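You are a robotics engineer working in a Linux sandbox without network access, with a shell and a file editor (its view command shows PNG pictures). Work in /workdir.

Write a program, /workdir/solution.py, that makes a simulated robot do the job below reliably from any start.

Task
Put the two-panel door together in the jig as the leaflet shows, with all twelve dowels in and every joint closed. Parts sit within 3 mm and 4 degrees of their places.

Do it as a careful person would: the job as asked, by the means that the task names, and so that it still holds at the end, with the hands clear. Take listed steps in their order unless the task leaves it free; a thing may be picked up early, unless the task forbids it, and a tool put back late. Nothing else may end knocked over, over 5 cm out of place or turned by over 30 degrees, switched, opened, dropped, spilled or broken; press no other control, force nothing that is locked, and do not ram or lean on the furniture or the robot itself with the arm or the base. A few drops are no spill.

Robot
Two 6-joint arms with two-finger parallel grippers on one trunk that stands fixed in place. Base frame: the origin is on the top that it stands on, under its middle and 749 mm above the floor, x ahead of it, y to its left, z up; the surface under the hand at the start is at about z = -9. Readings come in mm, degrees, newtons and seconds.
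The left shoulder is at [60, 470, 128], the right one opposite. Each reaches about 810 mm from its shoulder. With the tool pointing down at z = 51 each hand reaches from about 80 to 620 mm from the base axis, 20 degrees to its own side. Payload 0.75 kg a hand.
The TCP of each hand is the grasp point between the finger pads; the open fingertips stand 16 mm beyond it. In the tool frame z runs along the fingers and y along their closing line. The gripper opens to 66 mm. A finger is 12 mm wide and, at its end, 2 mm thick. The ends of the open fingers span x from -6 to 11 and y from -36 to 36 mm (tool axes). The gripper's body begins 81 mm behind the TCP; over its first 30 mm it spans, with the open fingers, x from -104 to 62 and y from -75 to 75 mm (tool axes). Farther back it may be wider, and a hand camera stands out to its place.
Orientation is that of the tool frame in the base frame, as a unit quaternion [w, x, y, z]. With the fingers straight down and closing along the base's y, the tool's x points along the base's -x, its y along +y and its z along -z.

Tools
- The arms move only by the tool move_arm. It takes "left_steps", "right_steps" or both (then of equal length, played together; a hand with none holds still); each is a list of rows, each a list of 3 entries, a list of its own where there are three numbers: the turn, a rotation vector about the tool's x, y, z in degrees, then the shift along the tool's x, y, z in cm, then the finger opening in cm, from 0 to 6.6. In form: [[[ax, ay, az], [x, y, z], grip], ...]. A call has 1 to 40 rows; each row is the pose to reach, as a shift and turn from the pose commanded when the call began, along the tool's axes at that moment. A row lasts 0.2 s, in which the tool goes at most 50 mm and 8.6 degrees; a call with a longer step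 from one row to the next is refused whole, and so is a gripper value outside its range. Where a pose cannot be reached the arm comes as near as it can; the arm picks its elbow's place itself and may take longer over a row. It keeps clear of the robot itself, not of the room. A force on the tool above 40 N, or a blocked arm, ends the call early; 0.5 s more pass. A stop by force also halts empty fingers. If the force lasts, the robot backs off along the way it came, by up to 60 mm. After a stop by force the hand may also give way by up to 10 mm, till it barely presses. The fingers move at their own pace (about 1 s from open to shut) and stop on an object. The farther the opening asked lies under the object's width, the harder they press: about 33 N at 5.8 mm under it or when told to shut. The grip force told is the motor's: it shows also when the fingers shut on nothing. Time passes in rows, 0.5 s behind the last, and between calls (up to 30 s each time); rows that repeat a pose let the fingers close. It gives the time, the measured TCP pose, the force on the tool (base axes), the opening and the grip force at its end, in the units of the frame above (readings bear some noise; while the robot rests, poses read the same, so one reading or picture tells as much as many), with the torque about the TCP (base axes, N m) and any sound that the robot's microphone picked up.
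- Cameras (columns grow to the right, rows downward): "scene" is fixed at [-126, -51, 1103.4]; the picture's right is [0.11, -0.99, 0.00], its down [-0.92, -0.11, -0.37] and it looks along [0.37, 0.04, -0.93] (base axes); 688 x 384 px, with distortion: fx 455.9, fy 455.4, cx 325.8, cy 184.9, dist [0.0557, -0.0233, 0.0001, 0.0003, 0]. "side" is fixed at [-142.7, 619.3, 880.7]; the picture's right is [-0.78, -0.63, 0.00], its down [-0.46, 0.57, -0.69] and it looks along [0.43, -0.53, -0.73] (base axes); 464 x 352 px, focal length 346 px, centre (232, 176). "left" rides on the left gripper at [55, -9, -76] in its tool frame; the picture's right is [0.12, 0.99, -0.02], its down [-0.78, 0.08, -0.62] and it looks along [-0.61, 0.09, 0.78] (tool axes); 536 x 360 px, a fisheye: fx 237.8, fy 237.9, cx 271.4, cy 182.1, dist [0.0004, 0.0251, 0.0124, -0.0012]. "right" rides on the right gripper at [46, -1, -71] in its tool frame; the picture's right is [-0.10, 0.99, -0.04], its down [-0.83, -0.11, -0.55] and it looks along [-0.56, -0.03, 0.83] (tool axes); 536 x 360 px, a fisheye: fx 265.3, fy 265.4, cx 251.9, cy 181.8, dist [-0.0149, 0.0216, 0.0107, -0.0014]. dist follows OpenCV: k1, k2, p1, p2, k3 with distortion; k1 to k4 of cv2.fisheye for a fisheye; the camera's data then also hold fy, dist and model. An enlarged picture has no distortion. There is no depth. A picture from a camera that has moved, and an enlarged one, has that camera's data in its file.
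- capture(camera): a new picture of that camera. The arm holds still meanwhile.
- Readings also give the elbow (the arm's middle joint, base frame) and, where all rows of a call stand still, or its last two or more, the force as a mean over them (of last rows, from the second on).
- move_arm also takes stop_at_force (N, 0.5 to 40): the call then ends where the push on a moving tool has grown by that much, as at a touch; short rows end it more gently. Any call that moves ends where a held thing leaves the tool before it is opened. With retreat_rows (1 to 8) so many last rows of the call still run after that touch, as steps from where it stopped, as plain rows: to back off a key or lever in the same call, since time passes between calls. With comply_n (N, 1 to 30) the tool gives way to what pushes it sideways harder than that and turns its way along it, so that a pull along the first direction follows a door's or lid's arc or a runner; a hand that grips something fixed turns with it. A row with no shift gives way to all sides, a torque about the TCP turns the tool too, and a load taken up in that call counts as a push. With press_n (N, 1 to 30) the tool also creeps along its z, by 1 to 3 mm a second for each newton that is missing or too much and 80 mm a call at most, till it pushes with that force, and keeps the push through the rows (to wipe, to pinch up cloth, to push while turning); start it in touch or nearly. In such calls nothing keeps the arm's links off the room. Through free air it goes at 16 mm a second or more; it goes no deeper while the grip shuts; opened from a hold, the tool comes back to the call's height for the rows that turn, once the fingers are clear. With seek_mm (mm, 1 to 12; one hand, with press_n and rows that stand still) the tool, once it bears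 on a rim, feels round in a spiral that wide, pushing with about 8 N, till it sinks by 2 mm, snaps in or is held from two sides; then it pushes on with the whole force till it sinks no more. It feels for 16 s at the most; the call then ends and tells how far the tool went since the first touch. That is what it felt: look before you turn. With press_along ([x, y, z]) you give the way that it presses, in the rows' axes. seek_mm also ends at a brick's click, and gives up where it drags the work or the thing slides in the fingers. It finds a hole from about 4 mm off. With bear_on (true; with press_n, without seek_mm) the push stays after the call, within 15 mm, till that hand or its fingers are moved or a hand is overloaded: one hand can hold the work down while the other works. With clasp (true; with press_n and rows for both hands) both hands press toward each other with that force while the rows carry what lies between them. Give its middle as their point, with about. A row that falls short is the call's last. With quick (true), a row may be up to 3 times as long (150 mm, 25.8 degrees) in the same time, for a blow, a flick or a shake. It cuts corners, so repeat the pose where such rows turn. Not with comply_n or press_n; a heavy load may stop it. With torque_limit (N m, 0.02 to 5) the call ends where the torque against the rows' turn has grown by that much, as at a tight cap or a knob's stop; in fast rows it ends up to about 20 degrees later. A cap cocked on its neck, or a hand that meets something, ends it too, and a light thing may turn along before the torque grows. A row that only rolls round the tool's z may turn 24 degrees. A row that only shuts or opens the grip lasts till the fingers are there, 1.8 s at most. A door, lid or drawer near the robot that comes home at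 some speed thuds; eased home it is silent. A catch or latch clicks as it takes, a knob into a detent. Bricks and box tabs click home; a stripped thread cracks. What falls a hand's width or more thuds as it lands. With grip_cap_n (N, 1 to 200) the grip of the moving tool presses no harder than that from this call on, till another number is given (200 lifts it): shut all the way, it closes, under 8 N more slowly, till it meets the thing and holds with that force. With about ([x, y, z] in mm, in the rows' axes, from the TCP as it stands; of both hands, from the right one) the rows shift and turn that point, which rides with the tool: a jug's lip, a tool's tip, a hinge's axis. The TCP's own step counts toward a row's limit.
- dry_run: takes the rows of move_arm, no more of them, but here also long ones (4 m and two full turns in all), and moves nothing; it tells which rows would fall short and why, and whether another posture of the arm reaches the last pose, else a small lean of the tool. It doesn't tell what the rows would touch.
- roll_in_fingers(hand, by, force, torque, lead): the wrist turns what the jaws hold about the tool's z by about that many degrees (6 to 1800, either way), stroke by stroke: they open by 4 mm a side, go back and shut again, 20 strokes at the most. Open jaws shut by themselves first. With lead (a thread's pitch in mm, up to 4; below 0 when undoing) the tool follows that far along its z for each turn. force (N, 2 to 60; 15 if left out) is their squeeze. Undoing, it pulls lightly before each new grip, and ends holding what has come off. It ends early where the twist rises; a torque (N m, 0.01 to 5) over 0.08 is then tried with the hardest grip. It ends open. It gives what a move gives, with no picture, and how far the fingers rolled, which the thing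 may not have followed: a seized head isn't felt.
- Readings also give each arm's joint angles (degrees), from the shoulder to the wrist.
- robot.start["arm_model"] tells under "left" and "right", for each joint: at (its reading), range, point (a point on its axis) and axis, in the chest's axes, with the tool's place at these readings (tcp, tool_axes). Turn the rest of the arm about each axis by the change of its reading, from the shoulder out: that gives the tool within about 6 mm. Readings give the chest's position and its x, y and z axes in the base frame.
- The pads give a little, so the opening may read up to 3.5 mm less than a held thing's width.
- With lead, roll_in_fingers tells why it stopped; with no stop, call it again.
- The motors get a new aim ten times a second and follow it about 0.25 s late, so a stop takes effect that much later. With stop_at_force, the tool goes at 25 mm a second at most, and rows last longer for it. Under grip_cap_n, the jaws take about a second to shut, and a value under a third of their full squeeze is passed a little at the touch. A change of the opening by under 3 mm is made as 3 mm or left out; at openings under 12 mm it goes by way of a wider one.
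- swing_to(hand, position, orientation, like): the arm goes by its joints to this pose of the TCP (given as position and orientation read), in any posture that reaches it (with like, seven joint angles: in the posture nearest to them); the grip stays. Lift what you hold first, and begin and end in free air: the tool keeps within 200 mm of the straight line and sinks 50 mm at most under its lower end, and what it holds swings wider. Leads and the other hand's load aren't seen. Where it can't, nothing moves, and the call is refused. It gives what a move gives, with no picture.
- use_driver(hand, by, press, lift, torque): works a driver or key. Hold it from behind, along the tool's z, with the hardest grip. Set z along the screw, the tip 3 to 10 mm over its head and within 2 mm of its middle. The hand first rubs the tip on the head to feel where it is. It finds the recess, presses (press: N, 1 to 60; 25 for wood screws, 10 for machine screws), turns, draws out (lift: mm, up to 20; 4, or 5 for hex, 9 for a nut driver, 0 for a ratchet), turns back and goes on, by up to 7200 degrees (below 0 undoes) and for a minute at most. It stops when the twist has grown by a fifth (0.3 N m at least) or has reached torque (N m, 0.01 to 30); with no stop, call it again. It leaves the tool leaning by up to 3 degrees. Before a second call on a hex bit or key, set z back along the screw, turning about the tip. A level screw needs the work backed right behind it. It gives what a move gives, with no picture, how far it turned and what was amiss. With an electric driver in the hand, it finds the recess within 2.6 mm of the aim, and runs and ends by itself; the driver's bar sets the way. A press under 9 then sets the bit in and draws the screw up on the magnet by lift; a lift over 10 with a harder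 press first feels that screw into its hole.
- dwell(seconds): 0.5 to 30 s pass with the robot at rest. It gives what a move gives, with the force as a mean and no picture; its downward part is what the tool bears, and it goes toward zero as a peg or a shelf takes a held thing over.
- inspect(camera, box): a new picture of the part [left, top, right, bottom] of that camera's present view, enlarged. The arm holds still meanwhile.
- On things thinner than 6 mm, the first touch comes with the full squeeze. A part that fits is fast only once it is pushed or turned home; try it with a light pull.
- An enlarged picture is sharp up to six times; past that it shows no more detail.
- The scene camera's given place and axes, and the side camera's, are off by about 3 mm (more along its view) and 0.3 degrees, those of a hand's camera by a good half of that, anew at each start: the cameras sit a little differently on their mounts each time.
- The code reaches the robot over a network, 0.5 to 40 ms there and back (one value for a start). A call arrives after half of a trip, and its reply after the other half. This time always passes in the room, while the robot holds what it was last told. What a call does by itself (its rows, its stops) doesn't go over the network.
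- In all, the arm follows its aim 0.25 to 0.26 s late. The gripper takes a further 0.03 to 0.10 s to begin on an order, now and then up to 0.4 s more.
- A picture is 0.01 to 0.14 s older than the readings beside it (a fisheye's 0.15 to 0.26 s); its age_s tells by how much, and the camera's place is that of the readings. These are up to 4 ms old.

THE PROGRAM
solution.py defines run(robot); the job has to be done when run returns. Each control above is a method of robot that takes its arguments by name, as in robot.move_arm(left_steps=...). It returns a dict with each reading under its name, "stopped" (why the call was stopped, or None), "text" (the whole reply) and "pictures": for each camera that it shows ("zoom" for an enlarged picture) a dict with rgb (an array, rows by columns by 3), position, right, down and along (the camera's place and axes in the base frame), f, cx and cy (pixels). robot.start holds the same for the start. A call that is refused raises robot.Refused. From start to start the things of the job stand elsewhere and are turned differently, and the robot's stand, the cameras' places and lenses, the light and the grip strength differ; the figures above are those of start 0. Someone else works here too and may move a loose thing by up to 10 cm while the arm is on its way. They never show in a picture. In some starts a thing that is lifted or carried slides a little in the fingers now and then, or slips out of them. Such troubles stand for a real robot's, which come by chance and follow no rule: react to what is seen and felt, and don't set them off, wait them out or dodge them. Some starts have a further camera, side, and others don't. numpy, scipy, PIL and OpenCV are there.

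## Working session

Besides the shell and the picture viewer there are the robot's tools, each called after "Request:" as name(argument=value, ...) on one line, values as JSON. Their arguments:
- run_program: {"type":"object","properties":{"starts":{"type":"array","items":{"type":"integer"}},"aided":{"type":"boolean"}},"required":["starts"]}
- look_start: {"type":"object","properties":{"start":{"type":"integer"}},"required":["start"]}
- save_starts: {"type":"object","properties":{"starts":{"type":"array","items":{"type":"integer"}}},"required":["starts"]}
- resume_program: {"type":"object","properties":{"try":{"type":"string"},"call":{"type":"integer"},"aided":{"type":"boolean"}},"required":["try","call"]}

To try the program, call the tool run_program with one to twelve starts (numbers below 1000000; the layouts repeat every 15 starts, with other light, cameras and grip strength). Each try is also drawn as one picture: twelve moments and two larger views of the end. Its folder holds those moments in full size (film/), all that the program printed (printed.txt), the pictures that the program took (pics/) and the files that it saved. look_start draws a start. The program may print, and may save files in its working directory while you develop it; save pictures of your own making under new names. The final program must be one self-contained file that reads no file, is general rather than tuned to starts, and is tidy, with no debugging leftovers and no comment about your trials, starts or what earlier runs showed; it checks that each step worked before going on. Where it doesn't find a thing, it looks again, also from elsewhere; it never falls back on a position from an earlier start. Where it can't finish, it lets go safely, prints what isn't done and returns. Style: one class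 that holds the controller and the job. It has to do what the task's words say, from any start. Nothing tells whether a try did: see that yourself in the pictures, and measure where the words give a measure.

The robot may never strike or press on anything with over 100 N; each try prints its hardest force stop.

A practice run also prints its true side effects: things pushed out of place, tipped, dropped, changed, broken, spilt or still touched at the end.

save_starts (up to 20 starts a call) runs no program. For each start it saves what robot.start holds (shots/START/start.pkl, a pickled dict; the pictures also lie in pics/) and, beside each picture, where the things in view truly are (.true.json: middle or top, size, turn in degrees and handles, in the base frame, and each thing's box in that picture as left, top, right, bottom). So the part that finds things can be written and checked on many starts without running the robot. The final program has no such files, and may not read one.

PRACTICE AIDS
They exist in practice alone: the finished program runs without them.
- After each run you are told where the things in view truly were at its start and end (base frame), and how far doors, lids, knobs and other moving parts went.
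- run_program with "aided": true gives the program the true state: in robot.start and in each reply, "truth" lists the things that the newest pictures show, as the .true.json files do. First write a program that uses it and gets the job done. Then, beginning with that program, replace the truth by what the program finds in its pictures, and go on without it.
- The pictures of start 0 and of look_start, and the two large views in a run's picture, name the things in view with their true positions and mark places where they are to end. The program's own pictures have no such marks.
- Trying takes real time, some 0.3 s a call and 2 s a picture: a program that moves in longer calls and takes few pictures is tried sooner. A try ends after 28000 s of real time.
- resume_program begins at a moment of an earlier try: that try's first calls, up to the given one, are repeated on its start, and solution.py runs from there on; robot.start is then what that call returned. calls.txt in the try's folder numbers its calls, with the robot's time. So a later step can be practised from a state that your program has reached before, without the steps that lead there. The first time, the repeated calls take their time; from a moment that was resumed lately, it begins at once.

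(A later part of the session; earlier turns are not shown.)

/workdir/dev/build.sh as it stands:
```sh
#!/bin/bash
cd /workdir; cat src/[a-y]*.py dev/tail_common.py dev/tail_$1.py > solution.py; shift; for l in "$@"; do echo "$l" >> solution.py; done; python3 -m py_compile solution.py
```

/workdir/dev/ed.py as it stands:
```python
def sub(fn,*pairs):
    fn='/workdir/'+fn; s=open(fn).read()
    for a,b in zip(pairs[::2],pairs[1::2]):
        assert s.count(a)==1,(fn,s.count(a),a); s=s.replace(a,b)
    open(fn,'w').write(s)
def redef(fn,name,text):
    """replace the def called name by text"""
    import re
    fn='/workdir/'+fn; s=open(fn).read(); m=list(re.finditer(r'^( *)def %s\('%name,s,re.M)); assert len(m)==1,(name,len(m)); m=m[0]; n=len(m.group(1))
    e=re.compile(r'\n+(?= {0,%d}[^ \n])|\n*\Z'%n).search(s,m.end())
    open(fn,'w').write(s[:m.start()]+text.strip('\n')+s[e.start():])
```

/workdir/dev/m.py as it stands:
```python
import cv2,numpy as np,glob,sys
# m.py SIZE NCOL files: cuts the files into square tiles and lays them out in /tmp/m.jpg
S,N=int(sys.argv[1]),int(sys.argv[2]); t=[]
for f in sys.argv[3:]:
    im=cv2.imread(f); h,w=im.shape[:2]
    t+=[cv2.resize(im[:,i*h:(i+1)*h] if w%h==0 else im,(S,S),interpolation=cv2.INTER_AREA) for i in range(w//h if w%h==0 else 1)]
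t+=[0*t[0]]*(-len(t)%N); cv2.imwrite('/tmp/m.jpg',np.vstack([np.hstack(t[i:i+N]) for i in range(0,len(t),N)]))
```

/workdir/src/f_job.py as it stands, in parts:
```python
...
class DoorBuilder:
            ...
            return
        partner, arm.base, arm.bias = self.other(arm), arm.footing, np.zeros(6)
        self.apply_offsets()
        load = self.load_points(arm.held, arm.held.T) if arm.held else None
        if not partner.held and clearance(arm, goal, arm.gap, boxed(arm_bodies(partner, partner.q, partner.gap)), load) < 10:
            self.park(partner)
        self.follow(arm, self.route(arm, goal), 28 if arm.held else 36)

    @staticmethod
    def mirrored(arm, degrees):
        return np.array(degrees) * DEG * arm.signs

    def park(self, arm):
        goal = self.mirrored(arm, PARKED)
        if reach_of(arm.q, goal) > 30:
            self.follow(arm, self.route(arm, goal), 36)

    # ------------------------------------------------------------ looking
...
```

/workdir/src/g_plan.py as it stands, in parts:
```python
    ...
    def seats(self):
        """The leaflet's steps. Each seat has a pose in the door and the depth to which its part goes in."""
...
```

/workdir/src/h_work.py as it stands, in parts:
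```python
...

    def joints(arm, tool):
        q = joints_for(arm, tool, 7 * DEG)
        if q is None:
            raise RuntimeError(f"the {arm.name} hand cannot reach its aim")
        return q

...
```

```bash
cd /workdir && cat src/a_geom.py src/b_shapes.py src/c_vision.py
```

```text
"""Dry-fits the two-panel door in its jig: stile, six dowels, three rails, two panels, six dowels, stile.

Lengths are in mm and angles in radians. A pose is a 4 x 4 matrix; a twist is (shift, rotation vector).
"""
import functools
import itertools
from types import SimpleNamespace as Rec

import cv2
import numpy as np
from scipy.linalg import block_diag
from scipy.spatial import ConvexHull
from scipy.spatial.transform import Rotation

DEG = np.pi / 180
EX, EY, EZ = np.eye(3)
DOWN = np.diag([-1.0, 1.0, -1.0])


# ---------------------------------------------------------------- poses

def turn(vector):
    return cv2.Rodrigues(np.asarray(vector, float))[0]


def rx(angle):
    return turn(EX * angle)


def ry(angle):
    return turn(EY * angle)


def rz(angle):
    return turn(EZ * angle)


def pose(rotation=None, position=(0, 0, 0)):
    out = np.eye(4)
    if rotation is not None:
        out[:3, :3] = rotation
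    out[:3, 3] = position
    return out


def shift(x=0.0, y=0.0, z=0.0):
    return pose(None, (x, y, z))


def inv(frame):
    return pose(frame[:3, :3].T, -frame[:3, :3].T @ frame[:3, 3])


def apply(frame, points):
    return np.asarray(points, float) @ frame[:3, :3].T + frame[:3, 3]


def twisted(frame, twist):
    return frame @ pose(turn(twist[3:]), twist[:3])


def twist_between(start, end):
    step = inv(start) @ end
    return np.r_[step[:3, 3], Rotation.from_matrix(step[:3, :3]).as_rotvec()]


def offset_between(start, end):
    """The shift and turn from one pose to another in base axes."""
    return np.r_[end[:3, 3] - start[:3, 3], start[:3, :3] @ twist_between(start, end)[3:]]


def unit(vector):
    return vector / np.maximum(np.linalg.norm(vector, axis=-1, keepdims=True), 1e-9)


def cross_matrix(v):
    return np.array([[0, -v[2], v[1]], [v[2], 0, -v[0]], [-v[1], v[0], 0.0]])


def carried(frame):
    """Turns a twist of this frame into the same motion as a twist of its parent."""
    axes = frame[:3, :3]
    return np.block([[axes, cross_matrix(frame[:3, 3]) @ axes], [np.zeros((3, 3)), axes]])


def levelled(frame):
    return pose(rz(np.arctan2(frame[1, 0], frame[0, 0])), frame[:3, 3])


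def spread(mm, degrees):
    """Standard deviations of a twist."""
    return np.r_[np.ones(3) * mm, np.ones(3) * np.asarray(degrees) * DEG]


def node(frame):
    """A pose that pictures may correct."""
    return Rec(T=np.array(frame, float))


def chained(chain):
    out = np.eye(4)
    for link in chain:
        out = out @ link.T
    return out


# ---------------------------------------------------------------- shapes

# Nominal half sizes of the parts as they stand in the door: x along the jig, y through the door, z up.
STILE = np.array([200, 6, 21.0])
RAIL = np.array([21, 6, 90.0])
PANEL = np.array([72.5, 2.5, 94])
DOWEL = np.array([3, 3, 17.5])
HALVES = dict(stile=STILE, rail=RAIL, twin=RAIL, panel=PANEL, dowel=DOWEL)
WEIGHTS = dict(stile=1.1, rail=0.5, twin=0.5, panel=0.75, dowel=0.0)
HOLES = (10, 169, 189)
BORE, GROOVE, GROOVE_DEPTH = 3.1, 2.75, 5.0
RAIL_HOLE = 20.0
JIG_FLOOR, JIG_TOP = 8.0, 30.0


def solid(corners):
    corners = np.asarray(corners, float)
    middle = (corners.min(axis=0) + corners.max(axis=0)) / 2
    planes = np.unique(ConvexHull(corners).equations.round(5), axis=0)
    half = corners.max(axis=0) - middle
    return Rec(corners=corners, planes=planes, middle=middle, half=half, radius=np.linalg.norm(half))


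def block(low, high):
    return solid(list(itertools.product(*zip(low, high))))


def line(start, end, face, other=None):
    """Points along an edge, each with the edge's direction and the normals of the faces that meet there."""
    start, end = np.array(start, float), np.array(end, float)
    length = np.linalg.norm(end - start)
    count = max(int(length / 2), 2)
    out = np.zeros((count, 4, 3))
    out[:, 0] = start + (end - start) * ((np.arange(count) + 0.75) / (count + 0.5))[:, None]
    out[:, 1:] = (end - start) / length, face, face if other is None else other
    return out


def block_edges(low, high):
    bounds, out = np.array([low, high], float), []
    for axis in range(3):
        a, b = (axis + 1) % 3, (axis + 2) % 3
        for i, j in itertools.product((0, 1), repeat=2):
            ends = bounds.copy()
            ends[:, a], ends[:, b] = bounds[i, a], bounds[j, b]
            out.append(line(*ends, np.eye(3)[a] * (2 * i - 1), np.eye(3)[b] * (2 * j - 1)))
    return out


def hull_edges(body):
    """The edges of a convex solid."""
    on = np.abs(body.corners @ body.planes[:, :3].T + body.planes[:, 3]) < 0.01
    out = []
    for i, j in itertools.combinations(range(len(on)), 2):
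        shared = np.flatnonzero(on[i] & on[j])
        if len(shared) == 2:
            out.append(line(body.corners[i], body.corners[j], *body.planes[shared, :3]))
    return out


def ring(centre, radius, up=1):
    """A hole's rim in a face across z, as four arcs."""
    angles = (np.arange(24) - 2.5) * np.pi / 12
    out = np.zeros((24, 4, 3))
    out[:, 0] = np.c_[np.cos(angles), np.sin(angles), 0 * angles] * radius + centre
    out[:, 1] = np.c_[-np.sin(angles), np.cos(angles), 0 * angles]
    out[:, 2:] = EZ * up
    return list(out.reshape(4, 6, 4, 3))


def rod_outline(rod, eye):
    """The silhouette of a dowel that stands along z: its two sides and its chamfered ends."""
    sight = eye - rod.middle
    toward = unit(sight * [1, 1, 0])
    side = np.cross(EZ, toward)
    heights = np.linspace(-1, 1, 21)[:, None] * (rod.half - rod.taper - 0.5) * EZ
    points = [rod.middle + heights + sign * side * rod.radius for sign in (-1, 1)]
    ways = [np.tile(EZ, (21, 1))] * 2
    angles = np.linspace(-0.9, 0.9, 7)[:, None]
    for end in (-1, 1):
        slope = (sight[2] * end - rod.half) / max(np.linalg.norm(sight[:2]), 1e-6)
        outward = -toward * np.sign(slope)
        tip_shows = abs(slope) * (rod.radius - rod.tip) < rod.taper
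        radius, height = (rod.tip, rod.half) if tip_shows else (rod.radius, rod.half - rod.taper)
        points.append(rod.middle + end * height * EZ + radius * (np.cos(angles) * outward + np.sin(angles) * side))
        ways.append(np.cos(angles) * side - np.sin(angles) * outward)
    return np.concatenate(points), np.concatenate(ways), np.repeat(np.arange(4), [21, 21, 7, 7])


def make_shape(solids, edges=(), rods=(), blunt=False):
    edges = list(edges)
    return Rec(solids=solids, half=solids[0].half, rods=list(rods), blunt=blunt,
               edges=np.concatenate(edges) if edges else np.zeros((0, 4, 3)),
               lines=np.repeat(np.arange(len(edges)), [len(edge) for edge in edges]).astype(np.int64))


def plain_shape(half, marks=(), foot=False, rods=()):
    """A box about its middle or, with foot, standing on its origin."""
    low, high = -np.array(half, float), np.array(half, float)
    if foot:
        low[2], high[2] = 0, 2 * high[2]
    return make_shape([block(low, high)], block_edges(low, high) + list(marks), rods)


def stile_shape(k):
    half, marks = STILE * k, []
    for side in (-1, 1):
        marks += [arc for x in HOLES for arc in ring((side * x * k, 0, half[2]), BORE * k)]
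        corners = [(side * x * k, y * GROOVE * k, half[2]) for x, y in ((16, -1), (163, -1), (163, 1), (16, 1))]
        marks += [line(corners[i - 1], corners[i], EZ) for i in range(4)]
    return plain_shape(half, marks)


def rail_shape(k, grooved):
    (x, _, z), lip, floor = RAIL * k, GROOVE * k, (RAIL[0] - GROOVE_DEPTH) * k
    edges = block_edges(-RAIL * k, RAIL * k)
    for side in grooved:
        edges = [edge[(edge[:, 0, 0] * side < floor) | (np.abs(edge[:, 0, 1]) > lip)] for edge in edges]
        edges += [line((side * x, y, -z), (side * x, y, z), side * EX) for y in (-lip, lip)]
        for end in (-1, 1):
            notch = [(side * a, b, end * z) for a, b in ((x, -lip), (floor, -lip), (floor, lip), (x, lip))]
            edges += [line(notch[i], notch[i + 1], end * EZ) for i in range(3)]
    for side, end in itertools.product((-1, 1), repeat=2):
        edges += ring((side * HOLES[0] * k, 0, end * z), BORE * k, end)
    return make_shape([block(-RAIL * k, RAIL * k)], edges)


def panel_shape(k):
    """A board with chamfered edges, of which only the silhouette is sharp."""
    signs = np.array(list(itertools.product((-1, 1), repeat=3)))
    hull = solid(np.r_[signs * (PANEL - [2, 0, 2]), signs * (PANEL - [0, 1.1, 0])] * k)
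    shape = make_shape([hull], hull_edges(hull), blunt=True)
    hull.corners = signs * PANEL * k
    return shape


def jig_shape(k):
    """A base with two chamfered cheeks and a stop at each end."""
    solids = [block(np.array([-224.5, -34.5, 0]) * k, np.array([224.5, 34.5, JIG_FLOOR]) * k)]
    for a in (-1, 1):
        section = [(0, JIG_FLOOR), (20, JIG_FLOOR), (20, JIG_TOP), (2, JIG_TOP), (0, JIG_TOP - 5)]
        solids.append(solid(k * np.array([(a * (200.75 + 1.05 * d), y, z) for y in (-26, 26) for d, z in section])))
        for b in (-1, 1):
            solids.append(solid(k * np.array([(a * x, b * (6.2 + d), z) for x in (118, 198) for d, z in section])))
    return make_shape(solids, [edge for body in solids for edge in hull_edges(body)])


def dowel_seats(k):
    return [np.array([30 * (i - 2.5), 17 * j, 22.5]) * k for i in range(6) for j in (-1, 1)]


def kit_shapes(k):
    """The shapes of a kit that is k times the nominal size. Planks and slats are stiles and rails seen from afar."""
    def rod(middle):
        return Rec(middle=middle, half=DOWEL[2] * k, radius=DOWEL[0] * k, tip=1.8 * k, taper=2.0 * k)

    tray = np.array([91.8, 32, 9]) * k
    return dict(jig=jig_shape(k), plank=plain_shape(STILE * k), stile=stile_shape(k), slat=plain_shape(RAIL * k),
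                rail=rail_shape(k, [1]), twin=rail_shape(k, [-1, 1]), panel=panel_shape(k),
                dowel=make_shape([block(-DOWEL * k * [0.7, 0.7, 0.9], DOWEL * k * [0.7, 0.7, 0.9])], [], [rod(np.zeros(3))]),
                stock=plain_shape(tray, foot=True, rods=[rod(seat) for seat in dowel_seats(k)]),
                tray=plain_shape(tray, foot=True), rack=plain_shape(np.array([85, 50, 14]) * k, foot=True))


# ---------------------------------------------------------------- fitting outlines to pictures

def camera_pose(picture):
    axes = np.c_[picture["right"], picture["down"], picture["along"]]
    return pose(Rotation.from_matrix(axes).as_matrix(), picture["position"])


def make_view(picture, chain, things, screens=()):
    """A picture with its camera's chain of poses, the (shape, chain) pairs in it and what else hides them."""
    image = cv2.GaussianBlur(np.asarray(picture["rgb"], np.float32), (0, 0), 0.7)
    image *= 110.0 / max(np.percentile(image[::6, ::6].mean(axis=2), 70), 25.0)
    grain = np.median(np.linalg.norm(image[::4, 2::4] - image[::4, :-2:4], axis=2))
    return Rec(image=image, f=picture["f"], centre=np.array([picture["cx"], picture["cy"]]) - 0.5, chain=list(chain),
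               things=list(things), screens=list(screens), floor=max(2.0, 0.6 * grain), nearness=None)


def project(view, points):
    local = apply(inv(chained(view.chain)), points)
    depth = np.maximum(local[..., 2:], 1e-3)
    return local[..., :2] / depth * view.f + view.centre, local[..., 2]


def colours(view, pixels):
    flat = np.asarray(pixels, np.float32).reshape(len(pixels), -1, 2)
    got = cv2.remap(view.image, flat[..., 0], flat[..., 1], cv2.INTER_LINEAR, borderMode=cv2.BORDER_REPLICATE)
    return got.reshape(np.shape(pixels)[:-1] + (3,))


def in_frame(view, pixels, depth, border=4):
    size = np.array(view.image.shape[1::-1])
    return (depth > 15) & (pixels > border).all(axis=-1) & (pixels < size - 1 - border).all(axis=-1)


def blocked(eye, points, bodies):
    """Which points a convex solid of the (shape, chain) pairs hides from the eye."""
    out = np.zeros(len(points), bool)
    if not len(points):
        return out
    for shape, chain in bodies:
        back = inv(chained(chain))
        start = apply(back, eye)
        rays = apply(back, points) - start
        lengths = np.linalg.norm(rays, axis=1)
        for solid in shape.solids:
            along = np.clip(rays @ (solid.middle - start) / lengths ** 2, 0, 1)
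            close = np.linalg.norm(start + rays * along[:, None] - solid.middle, axis=1) < solid.radius
            which = np.flatnonzero(close & ~out)
            if not len(which):
                continue
            rate = rays[which] @ solid.planes[:, :3].T
            rate[np.abs(rate) < 1e-9] = 1e-9
            at = -(solid.planes[:, :3] @ start + solid.planes[:, 3] + 0.15) / rate
            enter = np.where(rate < 0, at, 0).max(axis=1).clip(0)
            leave = np.where(rate > 0, at, 1).min(axis=1).clip(max=1)
            out[which] = leave > enter
    return out


def seen(view, points):
    pixels, depth = project(view, points)
    return in_frame(view, pixels, depth) & ~blocked(chained(view.chain)[:3, 3], points, view.things + view.screens)


def outline(view, shape, chain, pitch):
    """Points of a shape's edges that show in a view, with their directions, in the shape's frame."""
    frame = chained(chain)
    eye = chained(view.chain)[:3, 3]
    local_eye = apply(inv(frame), eye)
    sight = unit(local_eye - shape.edges[:, 0])
    fronts = np.einsum("nj,nkj->nk", sight, shape.edges[:, 2:])
    facing = fronts.prod(axis=1) < 0 if shape.blunt else fronts.max(axis=1) > 0.1
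    points, ways, lines = [shape.edges[facing, 0]], [shape.edges[facing, 1]], [shape.lines[facing]]
    for number, rod in enumerate(shape.rods):
        rod_points, rod_ways, rod_lines = rod_outline(rod, local_eye)
        points.append(rod_points)
        ways.append(rod_ways)
        lines.append(rod_lines + 1000 + 20 * number)
    points, ways, lines = np.concatenate(points), np.concatenate(ways), np.concatenate(lines)
    pixels, depth = project(view, apply(frame, points))
    keep = np.flatnonzero(in_frame(view, pixels, depth))
    cells = (pixels[keep] // pitch).astype(np.int64)
    keep = keep[np.unique((lines[keep] * 1000 + cells[:, 0]) * 1000 + cells[:, 1], return_index=True)[1]]
    keep = keep[~blocked(eye, apply(frame, points[keep]), view.things + view.screens)]
    return Rec(view=view, shape=shape, chain=chain, points=points[keep], ways=ways[keep], lines=lines[keep])


def locate(trace):
    frame = chained(trace.chain)
    trace.world = apply(frame, trace.points)
    trace.pixels, trace.depth = project(trace.view, trace.world)


def pixel_jacobian(trace, nodes):
    """How a trace's pixels move with a twist of each node: points x 2 x (6 a node)."""
    view = trace.view
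    axes = chained(view.chain)[:3, :3]
    flat = (trace.pixels - view.centre) / view.f
    by_world = (axes.T[None, :2] - flat[:, :, None] * axes.T[None, 2:]) * (view.f / trace.depth)[:, None, None]
    out = np.zeros((len(flat), 2, 6 * len(nodes)))
    for sign, chain in ((1, trace.chain), (-1, view.chain)):
        frame = np.eye(4)
        for link in chain:
            frame = frame @ link.T
            for k, free in enumerate(nodes):
                if free is link:
                    by_shift = sign * by_world @ frame[:3, :3]
                    out[:, :, 6 * k:6 * k + 3] += by_shift
                    out[:, :, 6 * k + 3:6 * k + 6] += np.cross(apply(inv(frame), trace.world)[:, None], by_shift)
    return out


def traces_of(views, nodes, pitch, only=None):
    traces = []
    for view in views:
        for shape, chain in view.things:
            moves = any(sum(link is free for link in chain + view.chain) == 1 for free in nodes) or not nodes
            if not moves or (only is not None and not any(chain[-1] is link for link in only)):
                continue
            trace = outline(view, shape, chain, pitch)
            if len(trace.points):
                locate(trace)
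                ahead = project(view, apply(chained(chain), trace.points + 0.2 * trace.ways))[0]
                trace.along = unit(ahead - trace.pixels)
                trace.normal = trace.along[:, ::-1] * [1, -1]
                traces.append(trace)
    return traces


def find_edges(trace, reach):
    """Looks across each outline point for up to four steps in colour."""
    steps = np.arange(-int(reach) - 2, int(reach) + 3)
    spots = (trace.pixels[:, None, None] + trace.normal[:, None, None] * steps[None, :, None, None]
             + trace.along[:, None, None] * np.array([-1.3, 0, 1.3])[None, None, :, None])
    profile = colours(trace.view, spots).mean(axis=2)
    slope = np.linalg.norm(profile[:, 2:] - profile[:, :-2], axis=2) / 2
    before, here, after = slope[:, :-2], slope[:, 1:-1], slope[:, 2:]
    peaks = np.where((here > before) & (here >= after) & (here > trace.view.floor), here, 0)
    offsets = steps[2:-2] + 0.5 * (before - after) / np.minimum(before - 2 * here + after, -1e-6)
    best = np.argsort(-peaks, axis=1)[:, :4]
    strength = np.take_along_axis(peaks, best, axis=1)
    trace.trust = strength ** 2 / (strength ** 2 + (3 * trace.view.floor) ** 2)
    offsets = np.where(strength > 0, np.take_along_axis(offsets, best, axis=1), 0)
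    trace.found = (trace.pixels * trace.normal).sum(axis=1)[:, None] + offsets


def match_edges(trace, width):
    """Gives each outline point its likeliest edge, the distance to it and a weight."""
    gaps = trace.found - (trace.pixels * trace.normal).sum(axis=1)[:, None]
    weights = trace.trust / (1 + (gaps / width) ** 2) ** 2
    pick = weights.argmax(axis=1)[:, None]
    trace.gap = np.take_along_axis(gaps, pick, axis=1)[:, 0]
    trace.weight = np.take_along_axis(weights, pick, axis=1)[:, 0]


def fit(views, free, reaches=(8, 4, 2), only=None, shared=None):
    """Moves nodes till the outlines lie on the pictures' edges.

    free lists (node, spread[, expected pose]). Each column of shared is a further source of error that twists all
    nodes together; its size is given back as "sources".
    """
    nodes = [entry[0] for entry in free]
    means = [entry[2] if len(entry) > 2 else entry[0].T.copy() for entry in free]
    size = 6 * len(nodes)
    shared = np.zeros((size, 0)) if shared is None else shared
    own = block_diag(*[np.diag(entry[1]) if np.ndim(entry[1]) == 1 else entry[1] for entry in free])
    prior = np.linalg.inv(own @ own.T + shared @ shared.T + 1e-10 * np.eye(size))

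    def strayed():
        return np.concatenate([twist_between(mean, link.T) for link, mean in zip(nodes, means)])

    traces, info = [], prior
    for reach in reaches:
        traces = traces_of(views, nodes, 8, only)
        for trace in traces:
            find_edges(trace, reach)
            trace.rows = np.einsum("ni,nij->nj", trace.normal, pixel_jacobian(trace, nodes))
            counts = np.unique(trace.lines, return_inverse=True, return_counts=True)
            trace.share = 1 / (0.35 ** 2 + 0.2 ** 2 * counts[2][counts[1]])
        for width in np.maximum(np.array([0.8, 0.6, 0.45, 0.35]) * reach, 1.0):
            info, pull = prior.copy(), -prior @ strayed()
            for trace in traces:
                locate(trace)
                match_edges(trace, width)
                weighted = trace.rows.T * (trace.weight * trace.share / max(width / 1.5, 1) ** 2)
                info += weighted @ trace.rows
                pull += weighted @ trace.gap
            for link, step in zip(nodes, np.linalg.solve(info, pull).reshape(-1, 6)):
                link.T = twisted(link.T, step)
    for trace in traces:
        locate(trace)
        match_edges(trace, 1.5)
    return Rec(traces=traces, doubt=np.linalg.inv(info), sources=shared.T @ prior @ strayed())


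def support(traces, link=None):
    """The share of outline points that lie on an edge, and their number."""
    hits = [(np.abs(t.gap) < 1.3) & (t.weight > 0.05) for t in traces if link is None or t.chain[-1] is link]
    hits = np.concatenate(hits) if hits else np.zeros(0)
    return hits.sum() / max(len(hits), 1), int(hits.sum())


def agreement(views, link):
    """The share of a thing's outline that lies within a third of a millimetre of an edge; short lines count more."""
    hits, total = 0.0, 0.5
    for trace in traces_of(views, [], 8, [link]):
        find_edges(trace, 5)
        match_edges(trace, 2.5)
        _, line_of, counts = np.unique(trace.lines, return_inverse=True, return_counts=True)
        weights = counts[line_of] ** -0.5
        hits += weights @ ((np.abs(trace.gap) < np.maximum(1.4, trace.view.f / trace.depth / 3)) & (trace.weight > 0.02))
        total += weights.sum()
    return hits / total


def edge_nearness(view):
    """For eight directions, each pixel's distance to the next edge that runs that way."""
    if view.nearness is None:
        smooth = cv2.GaussianBlur(view.image, (0, 0), 0.8)
        gx, gy = (cv2.Sobel(smooth, cv2.CV_32F, a, 1 - a) / 8 for a in (1, 0))
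        xx, yy, xy = (gx * gx).sum(axis=2), (gy * gy).sum(axis=2), (gx * gy).sum(axis=2)
        angle = 0.5 * np.arctan2(2 * xy, xx - yy)
        size = np.sqrt(xx + yy) * 16
        edges = cv2.Canny((size * np.cos(angle)).astype(np.int16), (size * np.sin(angle)).astype(np.int16),
                          24 * view.floor, 56 * view.floor, L2gradient=True) > 0
        view.nearness = np.stack([
            cv2.distanceTransform(np.uint8(~(edges & (np.abs(np.sin(angle - k * np.pi / 8)) < 0.36))), cv2.DIST_L2, 3)
            for k in range(8)])
    return view.nearness


def search(views, link, twists, width, only=None):
    """Tries many twists of one node and keeps the one whose outlines lie nearest to edges."""
    scores = np.zeros(len(twists))
    twists = np.asarray(twists, np.float32)
    for trace in traces_of(views, [link], 14, only):
        nearness = edge_nearness(trace.view)
        bins = np.round(np.arctan2(trace.normal[:, 1], trace.normal[:, 0]) / (np.pi / 8)).astype(int) % 8
        rates = pixel_jacobian(trace, [link]).astype(np.float32)
        for k, (pixel, rate) in enumerate(zip(trace.pixels.astype(np.float32), rates)):
            u, v = (pixel[:, None] + 0.5 + rate @ twists.T).astype(int)
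            inside = (u >= 0) & (v >= 0) & (u < nearness.shape[2]) & (v < nearness.shape[1])
            scores += np.where(inside, 1 / (1 + (nearness[bins[k], v * inside, u * inside] / width) ** 2), 0.25)
    if scores.any():
        link.T = twisted(link.T, twists[scores.argmax()].astype(float))


def twist_grid(spans, mm, angle):
    """All twists within the spans in steps of mm and angle, the small ones first."""
    steps = np.r_[np.ones(3) * mm, np.ones(3) * angle]
    grid = np.array(list(itertools.product(*[np.arange(-count, count + 1) for count in np.round(spans / steps)])))
    return grid[np.argsort((grid ** 2).sum(axis=1))] * steps
```

```bash
cd /workdir && cat src/d_survey.py src/e_arm.py
```

```text
# ---------------------------------------------------------------- finding things on the table

def find_slabs(view, height, size, region, yaws, count, pale):
    """Rectangles that are warmer in colour than the table, as (score, x, y, yaw) of their long side.

    region is (x from, x to, y from, y to); pale weighs lightness in, for bare wood.
    """
    cell = 2.0
    middle = np.array([region[0] + region[1], region[2] + region[3]]) / 2
    half = int((np.hypot(region[1] - region[0], region[3] - region[2]) / 2 + size[0] / 2 + 20) / cell)
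    grid = np.stack(np.meshgrid(*[np.arange(-half, half + 1) * cell] * 2), axis=-1) + middle
    pixels = project(view, np.dstack([grid, np.full(grid.shape[:2], height)]))[0]
    red, green, blue = np.log(colours(view, pixels) + 12).transpose(2, 0, 1)
    warmth = (red - blue) * (1 - pale / 2) + pale * green
    found = []
    for yaw in yaws:
        upright = cv2.getRotationMatrix2D((half, half), yaw / DEG, 1)
        turned = cv2.warpAffine(warmth, upright, warmth.shape, borderMode=cv2.BORDER_REPLICATE)
        for factor in (0.97, 1.0, 1.03):
            long, wide = (int(round(side * factor / 2 / cell)) for side in size)
            strip, cap = cv2.blur(turned, (long | 1, 3)), cv2.blur(turned, (3, 2 * wide - 3))
            sides = [np.roll(strip, (-s * (wide - 2), e * (long // 2)), (0, 1))
                     - np.roll(strip, (-s * (wide + 2), e * (long // 2)), (0, 1)) for s in (-1, 1) for e in (-1, 1)]
            sides += [np.roll(cap, -s * (long - 3), 1) - np.roll(cap, -s * (long + 3), 1) for s in (-1, 1)]
            score = np.sqrt(np.clip(sides, 0, 1)).mean(axis=0) ** 2
            peaks = np.argwhere((score == cv2.dilate(score, np.ones((15, 15)))) & (score > 0.1))
            places = (peaks[:, ::-1] - half) * cell @ rz(yaw)[:2, :2].T + middle
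            found += [(score[tuple(peak)], x, y, yaw) for peak, (x, y) in zip(peaks, places)
                      if region[0] <= x <= region[1] and region[2] <= y <= region[3]]
    kept = []
    for slab in sorted(found, reverse=True):
        apart = [np.abs(rz(-other[3])[:2, :2] @ (np.array(slab[1:3]) - other[1:3])) / size for other in kept]
        if len(kept) < count and all(gap.max() > 0.85 for gap in apart):
            kept.append(slab)
    return kept


def find_leaflet(view, height):
    """The middle of the white sheet's foot edge, the way in which it leans back, and its width; or None."""
    grid = np.stack(np.meshgrid(np.arange(400, 800, 3.0), np.arange(-150, 650, 3.0)), axis=-1)
    pixels, depth = project(view, np.dstack([grid, np.full(grid.shape[:2], height)]))
    pale = colours(view, pixels).min(axis=2) * in_frame(view, pixels, depth, 0)
    mask = cv2.morphologyEx(np.uint8(pale > 0.8 * np.percentile(pale, 96)), cv2.MORPH_OPEN, np.ones((3, 3)))
    outlines = cv2.findContours(mask, cv2.RETR_EXTERNAL, cv2.CHAIN_APPROX_SIMPLE)[0]
    if not outlines:
        return None
    hull = cv2.approxPolyDP(cv2.convexHull(max(outlines, key=cv2.contourArea)), 2, True)[:, 0]
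    corners = grid[hull[:, 1], hull[:, 0]]
    start, end = max(zip(corners, np.roll(corners, 1, axis=0)), key=lambda side: side[1][1] - side[0][1])
    return np.r_[(start + end) / 2, height], np.arctan2(start[0] - end[0], end[1] - start[1]), np.linalg.norm(end - start)


def resting_spread(frame, level, height, tilt, yaw):
    """A spread in a thing's own axes that tells level directions from the upright one."""
    up = frame[2, :3] ** 2
    return spread(level + (height - level) * up, tilt + (yaw - tilt) * up)


def groove_evidence(views, part, shape, side):
    """How strongly the middle of a long narrow face differs from its lips, and how well that face was seen."""
    long = int(shape.half.argmax())
    along, outward = np.eye(3)[long], np.eye(3)[2 - long] * side
    stations = np.r_[np.linspace(-0.75, -0.15, 15), np.linspace(0.15, 0.75, 15)]
    middles = (stations[:, None] * along + outward) * shape.half
    points = apply(part.T, middles[:, None] + np.linspace(-0.72, 0.72, 13)[:, None] * EY * shape.half)
    marks, weights = [0.0], [1e-6]
    for view in views:
        pixels = project(view, points)[0]
        widths = np.linalg.norm(pixels[:, -1] - pixels[:, 0], axis=1)
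        ahead = unit(project(view, points[:, 0] + part.T[:3, long])[0] - pixels[:, 0])
        widths *= np.sqrt(np.clip(1 - (unit(pixels[:, -1] - pixels[:, 0]) * ahead).sum(axis=1) ** 2, 0, 1))
        shown = seen(view, points[:, 0]) & seen(view, points[:, -1]) & (widths > 5)
        if shown.any():
            light = np.log(colours(view, pixels[shown]).mean(axis=2) + 5)
            rims = np.minimum(np.maximum.accumulate(light, axis=1), np.maximum.accumulate(light[:, ::-1], axis=1)[:, ::-1])
            ridges = np.maximum(np.minimum.accumulate(light, axis=1), np.minimum.accumulate(light[:, ::-1], axis=1)[:, ::-1])
            marks += list(np.maximum(rims - light, light - ridges).max(axis=1))
            weights += list(np.minimum(widths[shown], 14) - 5)
    return np.average(marks, weights=weights), sum(weights)


# ---------------------------------------------------------------- the arms

UPPER_ARM, FOREARM, HAND = 305.94, 300.0, 199.75
KINK = np.arctan2(60, 300)
LIMITS = np.array([[-110, 110], [-75, 68], [24, 165], [-168, 168], [14, 120], [-170, 170]]) * DEG
LEVERS = np.array([500, 500, 400, 200, 250, 150.0])
STIFFNESS = np.array([43, 265, 227, 78, 37, 10.4]) * 1000
DEAD_BAND = np.array([0.27, 0.62, 0.33, 0.17, 0.12, 0.22]) * DEG
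EXTRA_LAG = np.array([0.06, 0, 0.005, 0.012, 0.095, 0.04])
FINGERTIP = np.array([3.0, 0, 16.0])
PAD = np.array([3.0, 0, 11.0])
WIDE_OPEN = 66.0


def links(arm, q):
    """The poses of upper arm, forearm and tool, and each joint's axis with a point on it."""
    waist, shoulder = arm.base[:3, :3] @ rz(q[0]), arm.base[:3, 3]
    upper = pose(waist @ ry(q[1] + KINK), shoulder)
    fore = pose(waist @ ry(q[1] + q[2]), shoulder + upper[:3, 2] * UPPER_ARM)
    wrist = fore[:3, 3] + fore[:3, 2] * FOREARM
    rolled = fore[:3, :3] @ rz(q[3])
    hand = rolled @ ry(q[4]) @ rz(q[5])
    return Rec(upper=upper, fore=fore, tool=pose(hand, wrist + hand[:, 2] * HAND),
               points=np.array([shoulder, shoulder, fore[:3, 3], wrist, wrist, wrist]),
               axes=np.array([waist[:, 2], waist[:, 1], waist[:, 1], fore[:3, 2], rolled[:, 1], hand[:, 2]]))


def jacobian(chain, point):
    """How a point that rides with the tool shifts and turns with each joint, in base axes."""
    return np.r_[np.cross(chain.axes, point - chain.points).T, chain.axes.T]


def joints_for(arm, tool, slack=0.0):
    """The joint angles for a tool pose with the elbow up and the wrist bent down, or None."""
    tool = inv(arm.base) @ tool
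    wrist = tool[:3, 3] - tool[:3, 2] * HAND
    cosine = (wrist @ wrist - UPPER_ARM ** 2 - FOREARM ** 2) / (2 * UPPER_ARM * FOREARM)
    if abs(cosine) > 1:
        return None
    waist, bend = np.arctan2(wrist[1], wrist[0]), np.arccos(cosine)
    lean = (np.arctan2(np.hypot(*wrist[:2]), wrist[2])
            - np.arctan2(FOREARM * np.sin(bend), UPPER_ARM + FOREARM * cosine))
    rest = (rz(waist) @ ry(lean + bend)).T @ tool[:3, :3]
    q = np.array([waist, lean - KINK, bend + KINK, np.arctan2(rest[1, 2], rest[0, 2]),
                  np.arccos(np.clip(rest[2, 2], -1, 1)), np.arctan2(rest[2, 1], -rest[2, 0])])
    return q if ((q > LIMITS[:, 0] - slack) & (q < LIMITS[:, 1] + slack)).all() else None


def strain(q):
    """Grows as joints come near the ends of their range."""
    room = np.minimum(q - LIMITS[:, 0], LIMITS[:, 1] - q)
    return float((np.clip(1 - room / (np.array([10, 10, 25, 25, 20, 15]) * DEG), 0, None) ** 2).sum())


def sag(chain):
    """How far each joint gives way under the arm's own weight."""
    torque = np.zeros(6)
    for moment, count in ((chain.upper[:3, :3] @ [750, 0, 5650], 2), (chain.fore[:3, 2] * 1750, 3),
                          (chain.tool[:3, 2] * 420, 6)):
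        torque[:count] += chain.axes[:count] @ np.cross(EZ, moment)
    return torque / STIFFNESS


def read_pose(reply, name):
    w, x, y, z = reply[name + "_orientation"]
    return pose(Rotation.from_quat([x, y, z, w]).as_matrix(), reply[name + "_position"])


def read_joints(arm, reply):
    """The joint readings, sharpened by the reading of the tool's pose."""
    q = np.array(reply[arm.name + "_joint angles"])[[0, 1, 3, 4, 5, 6]] * DEG * arm.signs
    chain, tool = links(arm.nominal, q), read_pose(reply, arm.name)
    weights = 1 / spread(0.04, 0.035)
    rows = np.r_[jacobian(chain, tool[:3, 3]) * weights[:, None], np.eye(6) / (0.03 * DEG)]
    return q + np.linalg.lstsq(rows, np.r_[offset_between(chain.tool, tool) * weights, np.zeros(6)], rcond=None)[0]


def make_arm(name, start):
    side = 1 if name == "left" else -1
    arm = Rec(name=name, side=side, signs=np.array([-side, 1, 1, -side, 1, -side]),
              shoulder=np.round(np.array(start["arm_model"][name]["point"][1]) + start["chest position"]),
              offsets=np.zeros(6), mount=np.zeros(6), heading=np.zeros(6), bias=np.zeros(6),
              grip=WIDE_OPEN, held=None, aim=None, tool=None)
    arm.base = arm.footing = shift(*arm.shoulder)
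    arm.nominal = Rec(base=arm.base)
    arm.lens = {key: value for key, value in start["pictures"][name].items() if key != "rgb"}
    arm.lens["size"] = np.array(start["pictures"][name]["rgb"].shape[1::-1])
    arm.camera = inv(read_pose(start, name)) @ camera_pose(arm.lens)
    return arm


# ---------------------------------------------------------------- keeping clear

def skin(body, pitch):
    """Points all over a solid with eight corners."""
    cube = body.corners.reshape(2, 2, 2, 3)
    counts = [int(np.linalg.norm(np.diff(cube, axis=axis), axis=-1).max() / pitch) + 2 for axis in range(3)]
    grid = np.array(list(itertools.product(*[np.linspace(0, 1, count) for count in counts])))
    grid = grid[((grid == 0) | (grid == 1)).any(axis=1)]
    shares = np.stack([1 - grid, grid], axis=2)
    return np.einsum("ni,nj,nk,ijkc->nc", shares[:, 0], shares[:, 1], shares[:, 2], cube)


@functools.lru_cache(maxsize=None)
def hand_shape(gap, camera):
    """The fingers and the gripper's body, with points on them and the room that each point needs."""
    sections = [(16.5, -2.5, 8.5, 0, 2.5), (8, -5, 11.5, 0, 8), (-2, -9, 15, 0, 14), (-15, -15, 19, 1, 20),
                (-42, -28, 29, 4, 29), (-72, -22, 24, 6, 29)]
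    fingers = [solid([(x, side * (gap / 2 + y), z) for z, *cut in pair for x in cut[:2] for y in cut[2:]])
               for side in (-1, 1) for pair in zip(sections, sections[1:])]
    body = [block((-22, -75, -97), (24, 75, -70)), block((-42, -24, -135), (30, 24, -85)),
            block((-75, -20, -136), (-42, 20, -110)), block((-114, -26, -138), (-72, 26, -96)),
            block(np.array(camera) + (-7, -9, -22), np.array(camera) + (17, 9, -1)),
            block((-33, -33, -220), (33, 33, -135))]
    shape = make_shape(fingers + body)
    skins = [skin(piece, min(9 - piece.middle[2] / 6, 24)) for piece in shape.solids]
    shape.points = np.concatenate(skins)
    shape.pads = np.repeat([0] * len(fingers) + [6] * len(body), [len(points) for points in skins])
    shape.fingers = make_shape(fingers + body[:1])
    return shape


def hand_of(arm, gap):
    return hand_shape(int(round(gap)), tuple(arm.camera[:3, 3].round()))


UPPER_SHAPE = make_shape([block((-75, -40, 40), (25, 40, 330))])
FORE_SHAPE = make_shape([block((-30, -52, -25), (30, 52, 70)), block((-28, -28, 70), (28, 28, 262))])
UPPER_POINTS = skin(UPPER_SHAPE.solids[0], 60)
FORE_POINTS = np.concatenate([skin(body, 30) for body in FORE_SHAPE.solids])


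def arm_bodies(arm, q, gap):
    chain = links(arm, q)
    return [(UPPER_SHAPE, chain.upper), (FORE_SHAPE, chain.fore), (hand_of(arm, gap), chain.tool)]


def boxed(bodies):
    """The boxes round the solids of (shape, pose) pairs."""
    backs = [shift(*-piece.middle) @ back for back, shape in ((inv(frame), shape) for shape, frame in bodies)
             for piece in shape.solids]
    halves = [piece.half for shape, _ in bodies for piece in shape.solids]
    return Rec(backs=np.array(backs, np.float32)[:, :3].transpose(1, 0, 2).reshape(-1, 4),
               halves=np.array(halves, np.float32).T.reshape(-1, 1))


def distances(points, boxes):
    """About how far each point is from the nearest box; below zero inside."""
    local = boxes.backs @ np.c_[points, np.ones(len(points))].astype(np.float32).T
    np.abs(local, out=local)
    local -= boxes.halves
    return local.reshape(3, -1, len(points)).max(axis=0).min(axis=0)


def clearance(arm, q, gap, boxes, load=None):
    """The least distance of an arm, and of the points that it carries, from the boxes and from itself."""
    chain, hand = links(arm, q), hand_of(arm, gap)
    ahead, pads = hand.points, hand.pads
    if load is not None:
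        ahead, pads = np.r_[ahead, load], np.r_[pads, np.zeros(len(load))]
    points = apply(chain.tool, ahead)
    limbs = np.r_[apply(chain.fore, FORE_POINTS), apply(chain.upper, UPPER_POINTS[UPPER_POINTS[:, 2] > 200])]
    itself = boxed([(UPPER_SHAPE, chain.upper), (FORE_SHAPE, chain.fore)])
    return min((distances(np.r_[points, limbs], boxes) - np.r_[pads, np.full(len(limbs), 5)]).min(),
               distances(points[ahead[:, 2] > -134], itself).min() + 10)


def reach_of(start, end):
    return float(np.linalg.norm((end - start) * LEVERS))


def find_path(start, goal, room, rng, wanted):
    """Joint waypoints from start to goal that keep room(q) at wanted, but for near their ends; or None."""
    ends = [(start, room(start) - 2), (goal, room(goal) - 2)]

    def advance(here, there):
        length, gone, last = max(reach_of(here, there), 1e-6), 0.0, here
        while True:
            q = here + (there - here) * min(gone / length, 1)
            spare = room(q) - min([wanted] + [least + 0.06 * reach_of(q, end) for end, least in ends])
            if spare < 0 or gone >= length:
                return (last, False) if spare < 0 else (there, True)
            gone, last = gone + max(7.0, 0.7 * spare), q

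    if advance(start, goal)[1]:
        return [start, goal]
    trees = [[[start]], [[goal]]]
    for attempt in range(500):
        scatter = rng.normal(size=6) * (60 + attempt) / LEVERS - np.array([0, 0.2, 0, 0, 0, 0])
        target, branches = np.clip(start + (goal - start) * rng.uniform(-0.1, 1.1) + scatter, *LIMITS.T), {}
        for side in (attempt % 2, 1 - attempt % 2):
            branch = min(trees[side], key=lambda known: reach_of(known[-1], target))
            target, arrived = advance(branch[-1], target)
            branches[side] = branch + [target]
            if reach_of(branch[-1], target) > 10:
                trees[side].append(branches[side])
        if arrived:
            path = branches[0] + branches[1][-2::-1]
            for _ in range(12):
                i, j = sorted(rng.choice(len(path) - 1, 2, replace=False))
                cut = [path[n] + (path[n + 1] - path[n]) * rng.uniform() for n in (i, j)]
                if advance(*cut)[1]:
                    path = path[:i + 1] + cut + path[j + 1:]
            return path
    return None


def paced(arm, path, step):
    """Joint angles along a path, one for each row, that ease in and out; step is a row's most in mm."""
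    fine = np.concatenate([np.linspace(a, b, int(reach_of(a, b) / 15) + 2)[1:] for a, b in zip(path, path[1:])])
    fine = np.r_[[path[0]], fine]
    tools = [links(arm, q).tool for q in fine]
    twists = np.array([twist_between(a, b) for a, b in zip(tools, tools[1:])])
    costs = np.max([np.linalg.norm(twists[:, :3], axis=1), np.linalg.norm(twists[:, 3:], axis=1) * 330,
                    np.abs(np.diff(fine, axis=0)).max(axis=1) * 280], axis=0)
    marks = np.r_[0, np.cumsum(costs + 1e-9)]
    count = 2
    while True:
        speeds = np.minimum(np.minimum(np.arange(count) + 1, count - np.arange(count) - 0.4) / 3, 1)
        if speeds.sum() * step >= marks[-1]:
            stations = np.cumsum(speeds) / speeds.sum() * marks[-1]
            return list(np.array([np.interp(stations, marks, column) for column in fine.T]).T)
        count += 1
```

```bash
cd /workdir && python3 - <<'E'
import sys; sys.path.insert(0,'dev')
from ed import *
sub('src/h_work.py','    def joints(arm, tool):','    @staticmethod\n    def joints(arm, tool):')
E
cat > /tmp/x.py <<'E'
def FIX(b):
    b.steps=b.seats()
    for s,p in zip(b.steps,b.done): s.part=p; s.done=True
E
dev/build.sh job "RESUME=('025_start1',588)" UNTIL=14 "$(cat /tmp/x.py)"; ls runs | tail -3
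```

```text
024_start1
025_start1
026_start1
```

Request:
resume_program(try="025_start1", call=588, aided=true)

```text
start 1: the program ran to its end; ended at 1291 s after 101 calls; force stops 0; side effects: the hand isn't clear of pd dowel9; picture: runs/027_start1/film.png
truly, at the start (base frame, mm): door stile middle [377.0, 22.0, 8.0], turned -98.0 degrees; door stile middle [199.0, 49.0, 8.0], turned -95.0 degrees; single-grooved rail middle [321.0, 267.0, 13.0], turned -103.0 degrees; twin-grooved rail middle [316.0, 354.0, 13.0], turned -92.0 degrees; single-grooved rail middle [334.0, 436.0, 13.0], turned -111.0 degrees; door panel middle [331.0, -344.0, 93.0], turned -95.0 degrees; door panel middle [396.0, -349.0, 93.0], turned -95.0 degrees; fluted dowel middle [201.0, -262.0, 21.0], turned -95.0 degrees; fluted dowel middle [199.0, -290.0, 21.0], turned -95.0 degrees; fluted dowel middle [197.0, -318.0, 21.0], turned -95.0 degrees; fluted dowel middle [194.0, -346.0, 21.0], turned -95.0 degrees; fluted dowel middle [192.0, -374.0, 21.0], turned -95.0 degrees; fluted dowel middle [190.0, -402.0, 21.0], turned -95.0 degrees; fluted dowel middle [233.0, -265.0, 21.0], turned -95.0 degrees; fluted dowel middle [231.0, -293.0, 21.0], turned -95.0 degrees; fluted dowel middle [228.0, -321.0, 21.0], turned -95.0 degrees
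truly, at the end (base frame, mm): door stile middle [377.0, 22.0, 8.0], turned -98.0 degrees; door stile middle [295.0, 5.0, 27.0], turned 85.0 degrees; single-grooved rail middle [309.0, 172.0, 131.0], turned -95.0 degrees; twin-grooved rail middle [295.0, 5.0, 131.0], turned -95.0 degrees; single-grooved rail middle [281.0, -162.0, 131.0], turned 85.0 degrees; door panel middle [288.0, -79.0, 130.0], turned -95.0 degrees; door panel middle [302.0, 90.0, 130.0], turned -95.0 degrees; fluted dowel middle [296.0, 15.0, 212.0], turned 168.0 degrees; fluted dowel middle [297.0, -7.0, 227.0], turned 114.0 degrees; door leaflet middle [618.0, 335.0, 136.0], turned -102.0 degrees
done 14 real 243 cpu 14
```

```bash
cd /workdir && cat runs/027_start1/log.txt; ls runs/027_start1/*.jpg; python3 dev/m.py 268 6 runs/027_start1/0*.jpg
```

```text
== 12 dowel t=0 
#592 pick 0.77 [0.78 0.75] d [0 -0.9 -0.7 -2.6 -0.2 -0.] ck598 
#605 put 0.97 [0.66 0.93] d [-0.1 0.1 2.9 0 -1.9 0.1] 0/4[0 0.2 -5.4] 0/4[-0.1 0.5 -6.5] ck611 
#617 standing 0.73 [0.37 0.68] d [0 -0.2 -11.9 1 2.5 0.] stands [[1.1 -0.4 0.4]] ck617 
== 13 dowel t=1124 
#620 pick 0.92 [0.92 0.88] d [-0.3 0 -0.1 -0.1 -0.1 0.] ck627 
#634 put 0.96 [0.95 0.91] d [-0.2 -0.6 -0.2 0 0.4 0.1] 0/4[-0.4 0.6 -1.9] 1/2[-0.7 0.2 -2.7] 3/2[-2.2 -0.3 -3.3] 0/5[0 -0.2 -3.2] ck644 
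#650 standing 0.96 [0.96 0.92] d [-0.2 -0.6 0.2 0.1 0.1 0.] stands [[0 -0.2 15.7]] 0/4[1.5 0.3 1.4] 2/6[1.2 -0.2 17.8] 7/9[0.5 -1.3 15.9] 7/11[-0.3 -2.5 16.] 12/13[-0.9 -3.6 15.8] 17/19[-1.7 -5.2 15.6] 22/22[-2.7 -8 15.] 27/30[-1.2 -9.4 14.8] 32/35[-1.3 -9.6 14.6] 
#672 standing 0.51 [0.38 0.5] d [-1.9 -0.6 -1.2 3.6 -7.6 0.1] stands [[-3.5 -2.1 12.3]] 0/3[-0.1 0.8 -1.6] 2/2[-0.2 -1.8 7.3] 2/-1[-1.6 -0.9 3.6] 2/3[-0.3 -0.8 -2.9] 
#689 standing 0.64 [0.47 0.66] d [-0.4 -1.9 -0.6 6.7 -8.9 -0.3] stands [[-2.4 -3.4 -0.9]] ck689 runs/027_start1/0592_pick.jpg
runs/027_start1/0605_put.jpg
runs/027_start1/0617_standing.jpg
runs/027_start1/0620_pick.jpg
runs/027_start1/0634_put.jpg
runs/027_start1/0650_standing.jpg
runs/027_start1/0672_standing.jpg
runs/027_start1/0689_standing.jpg
```

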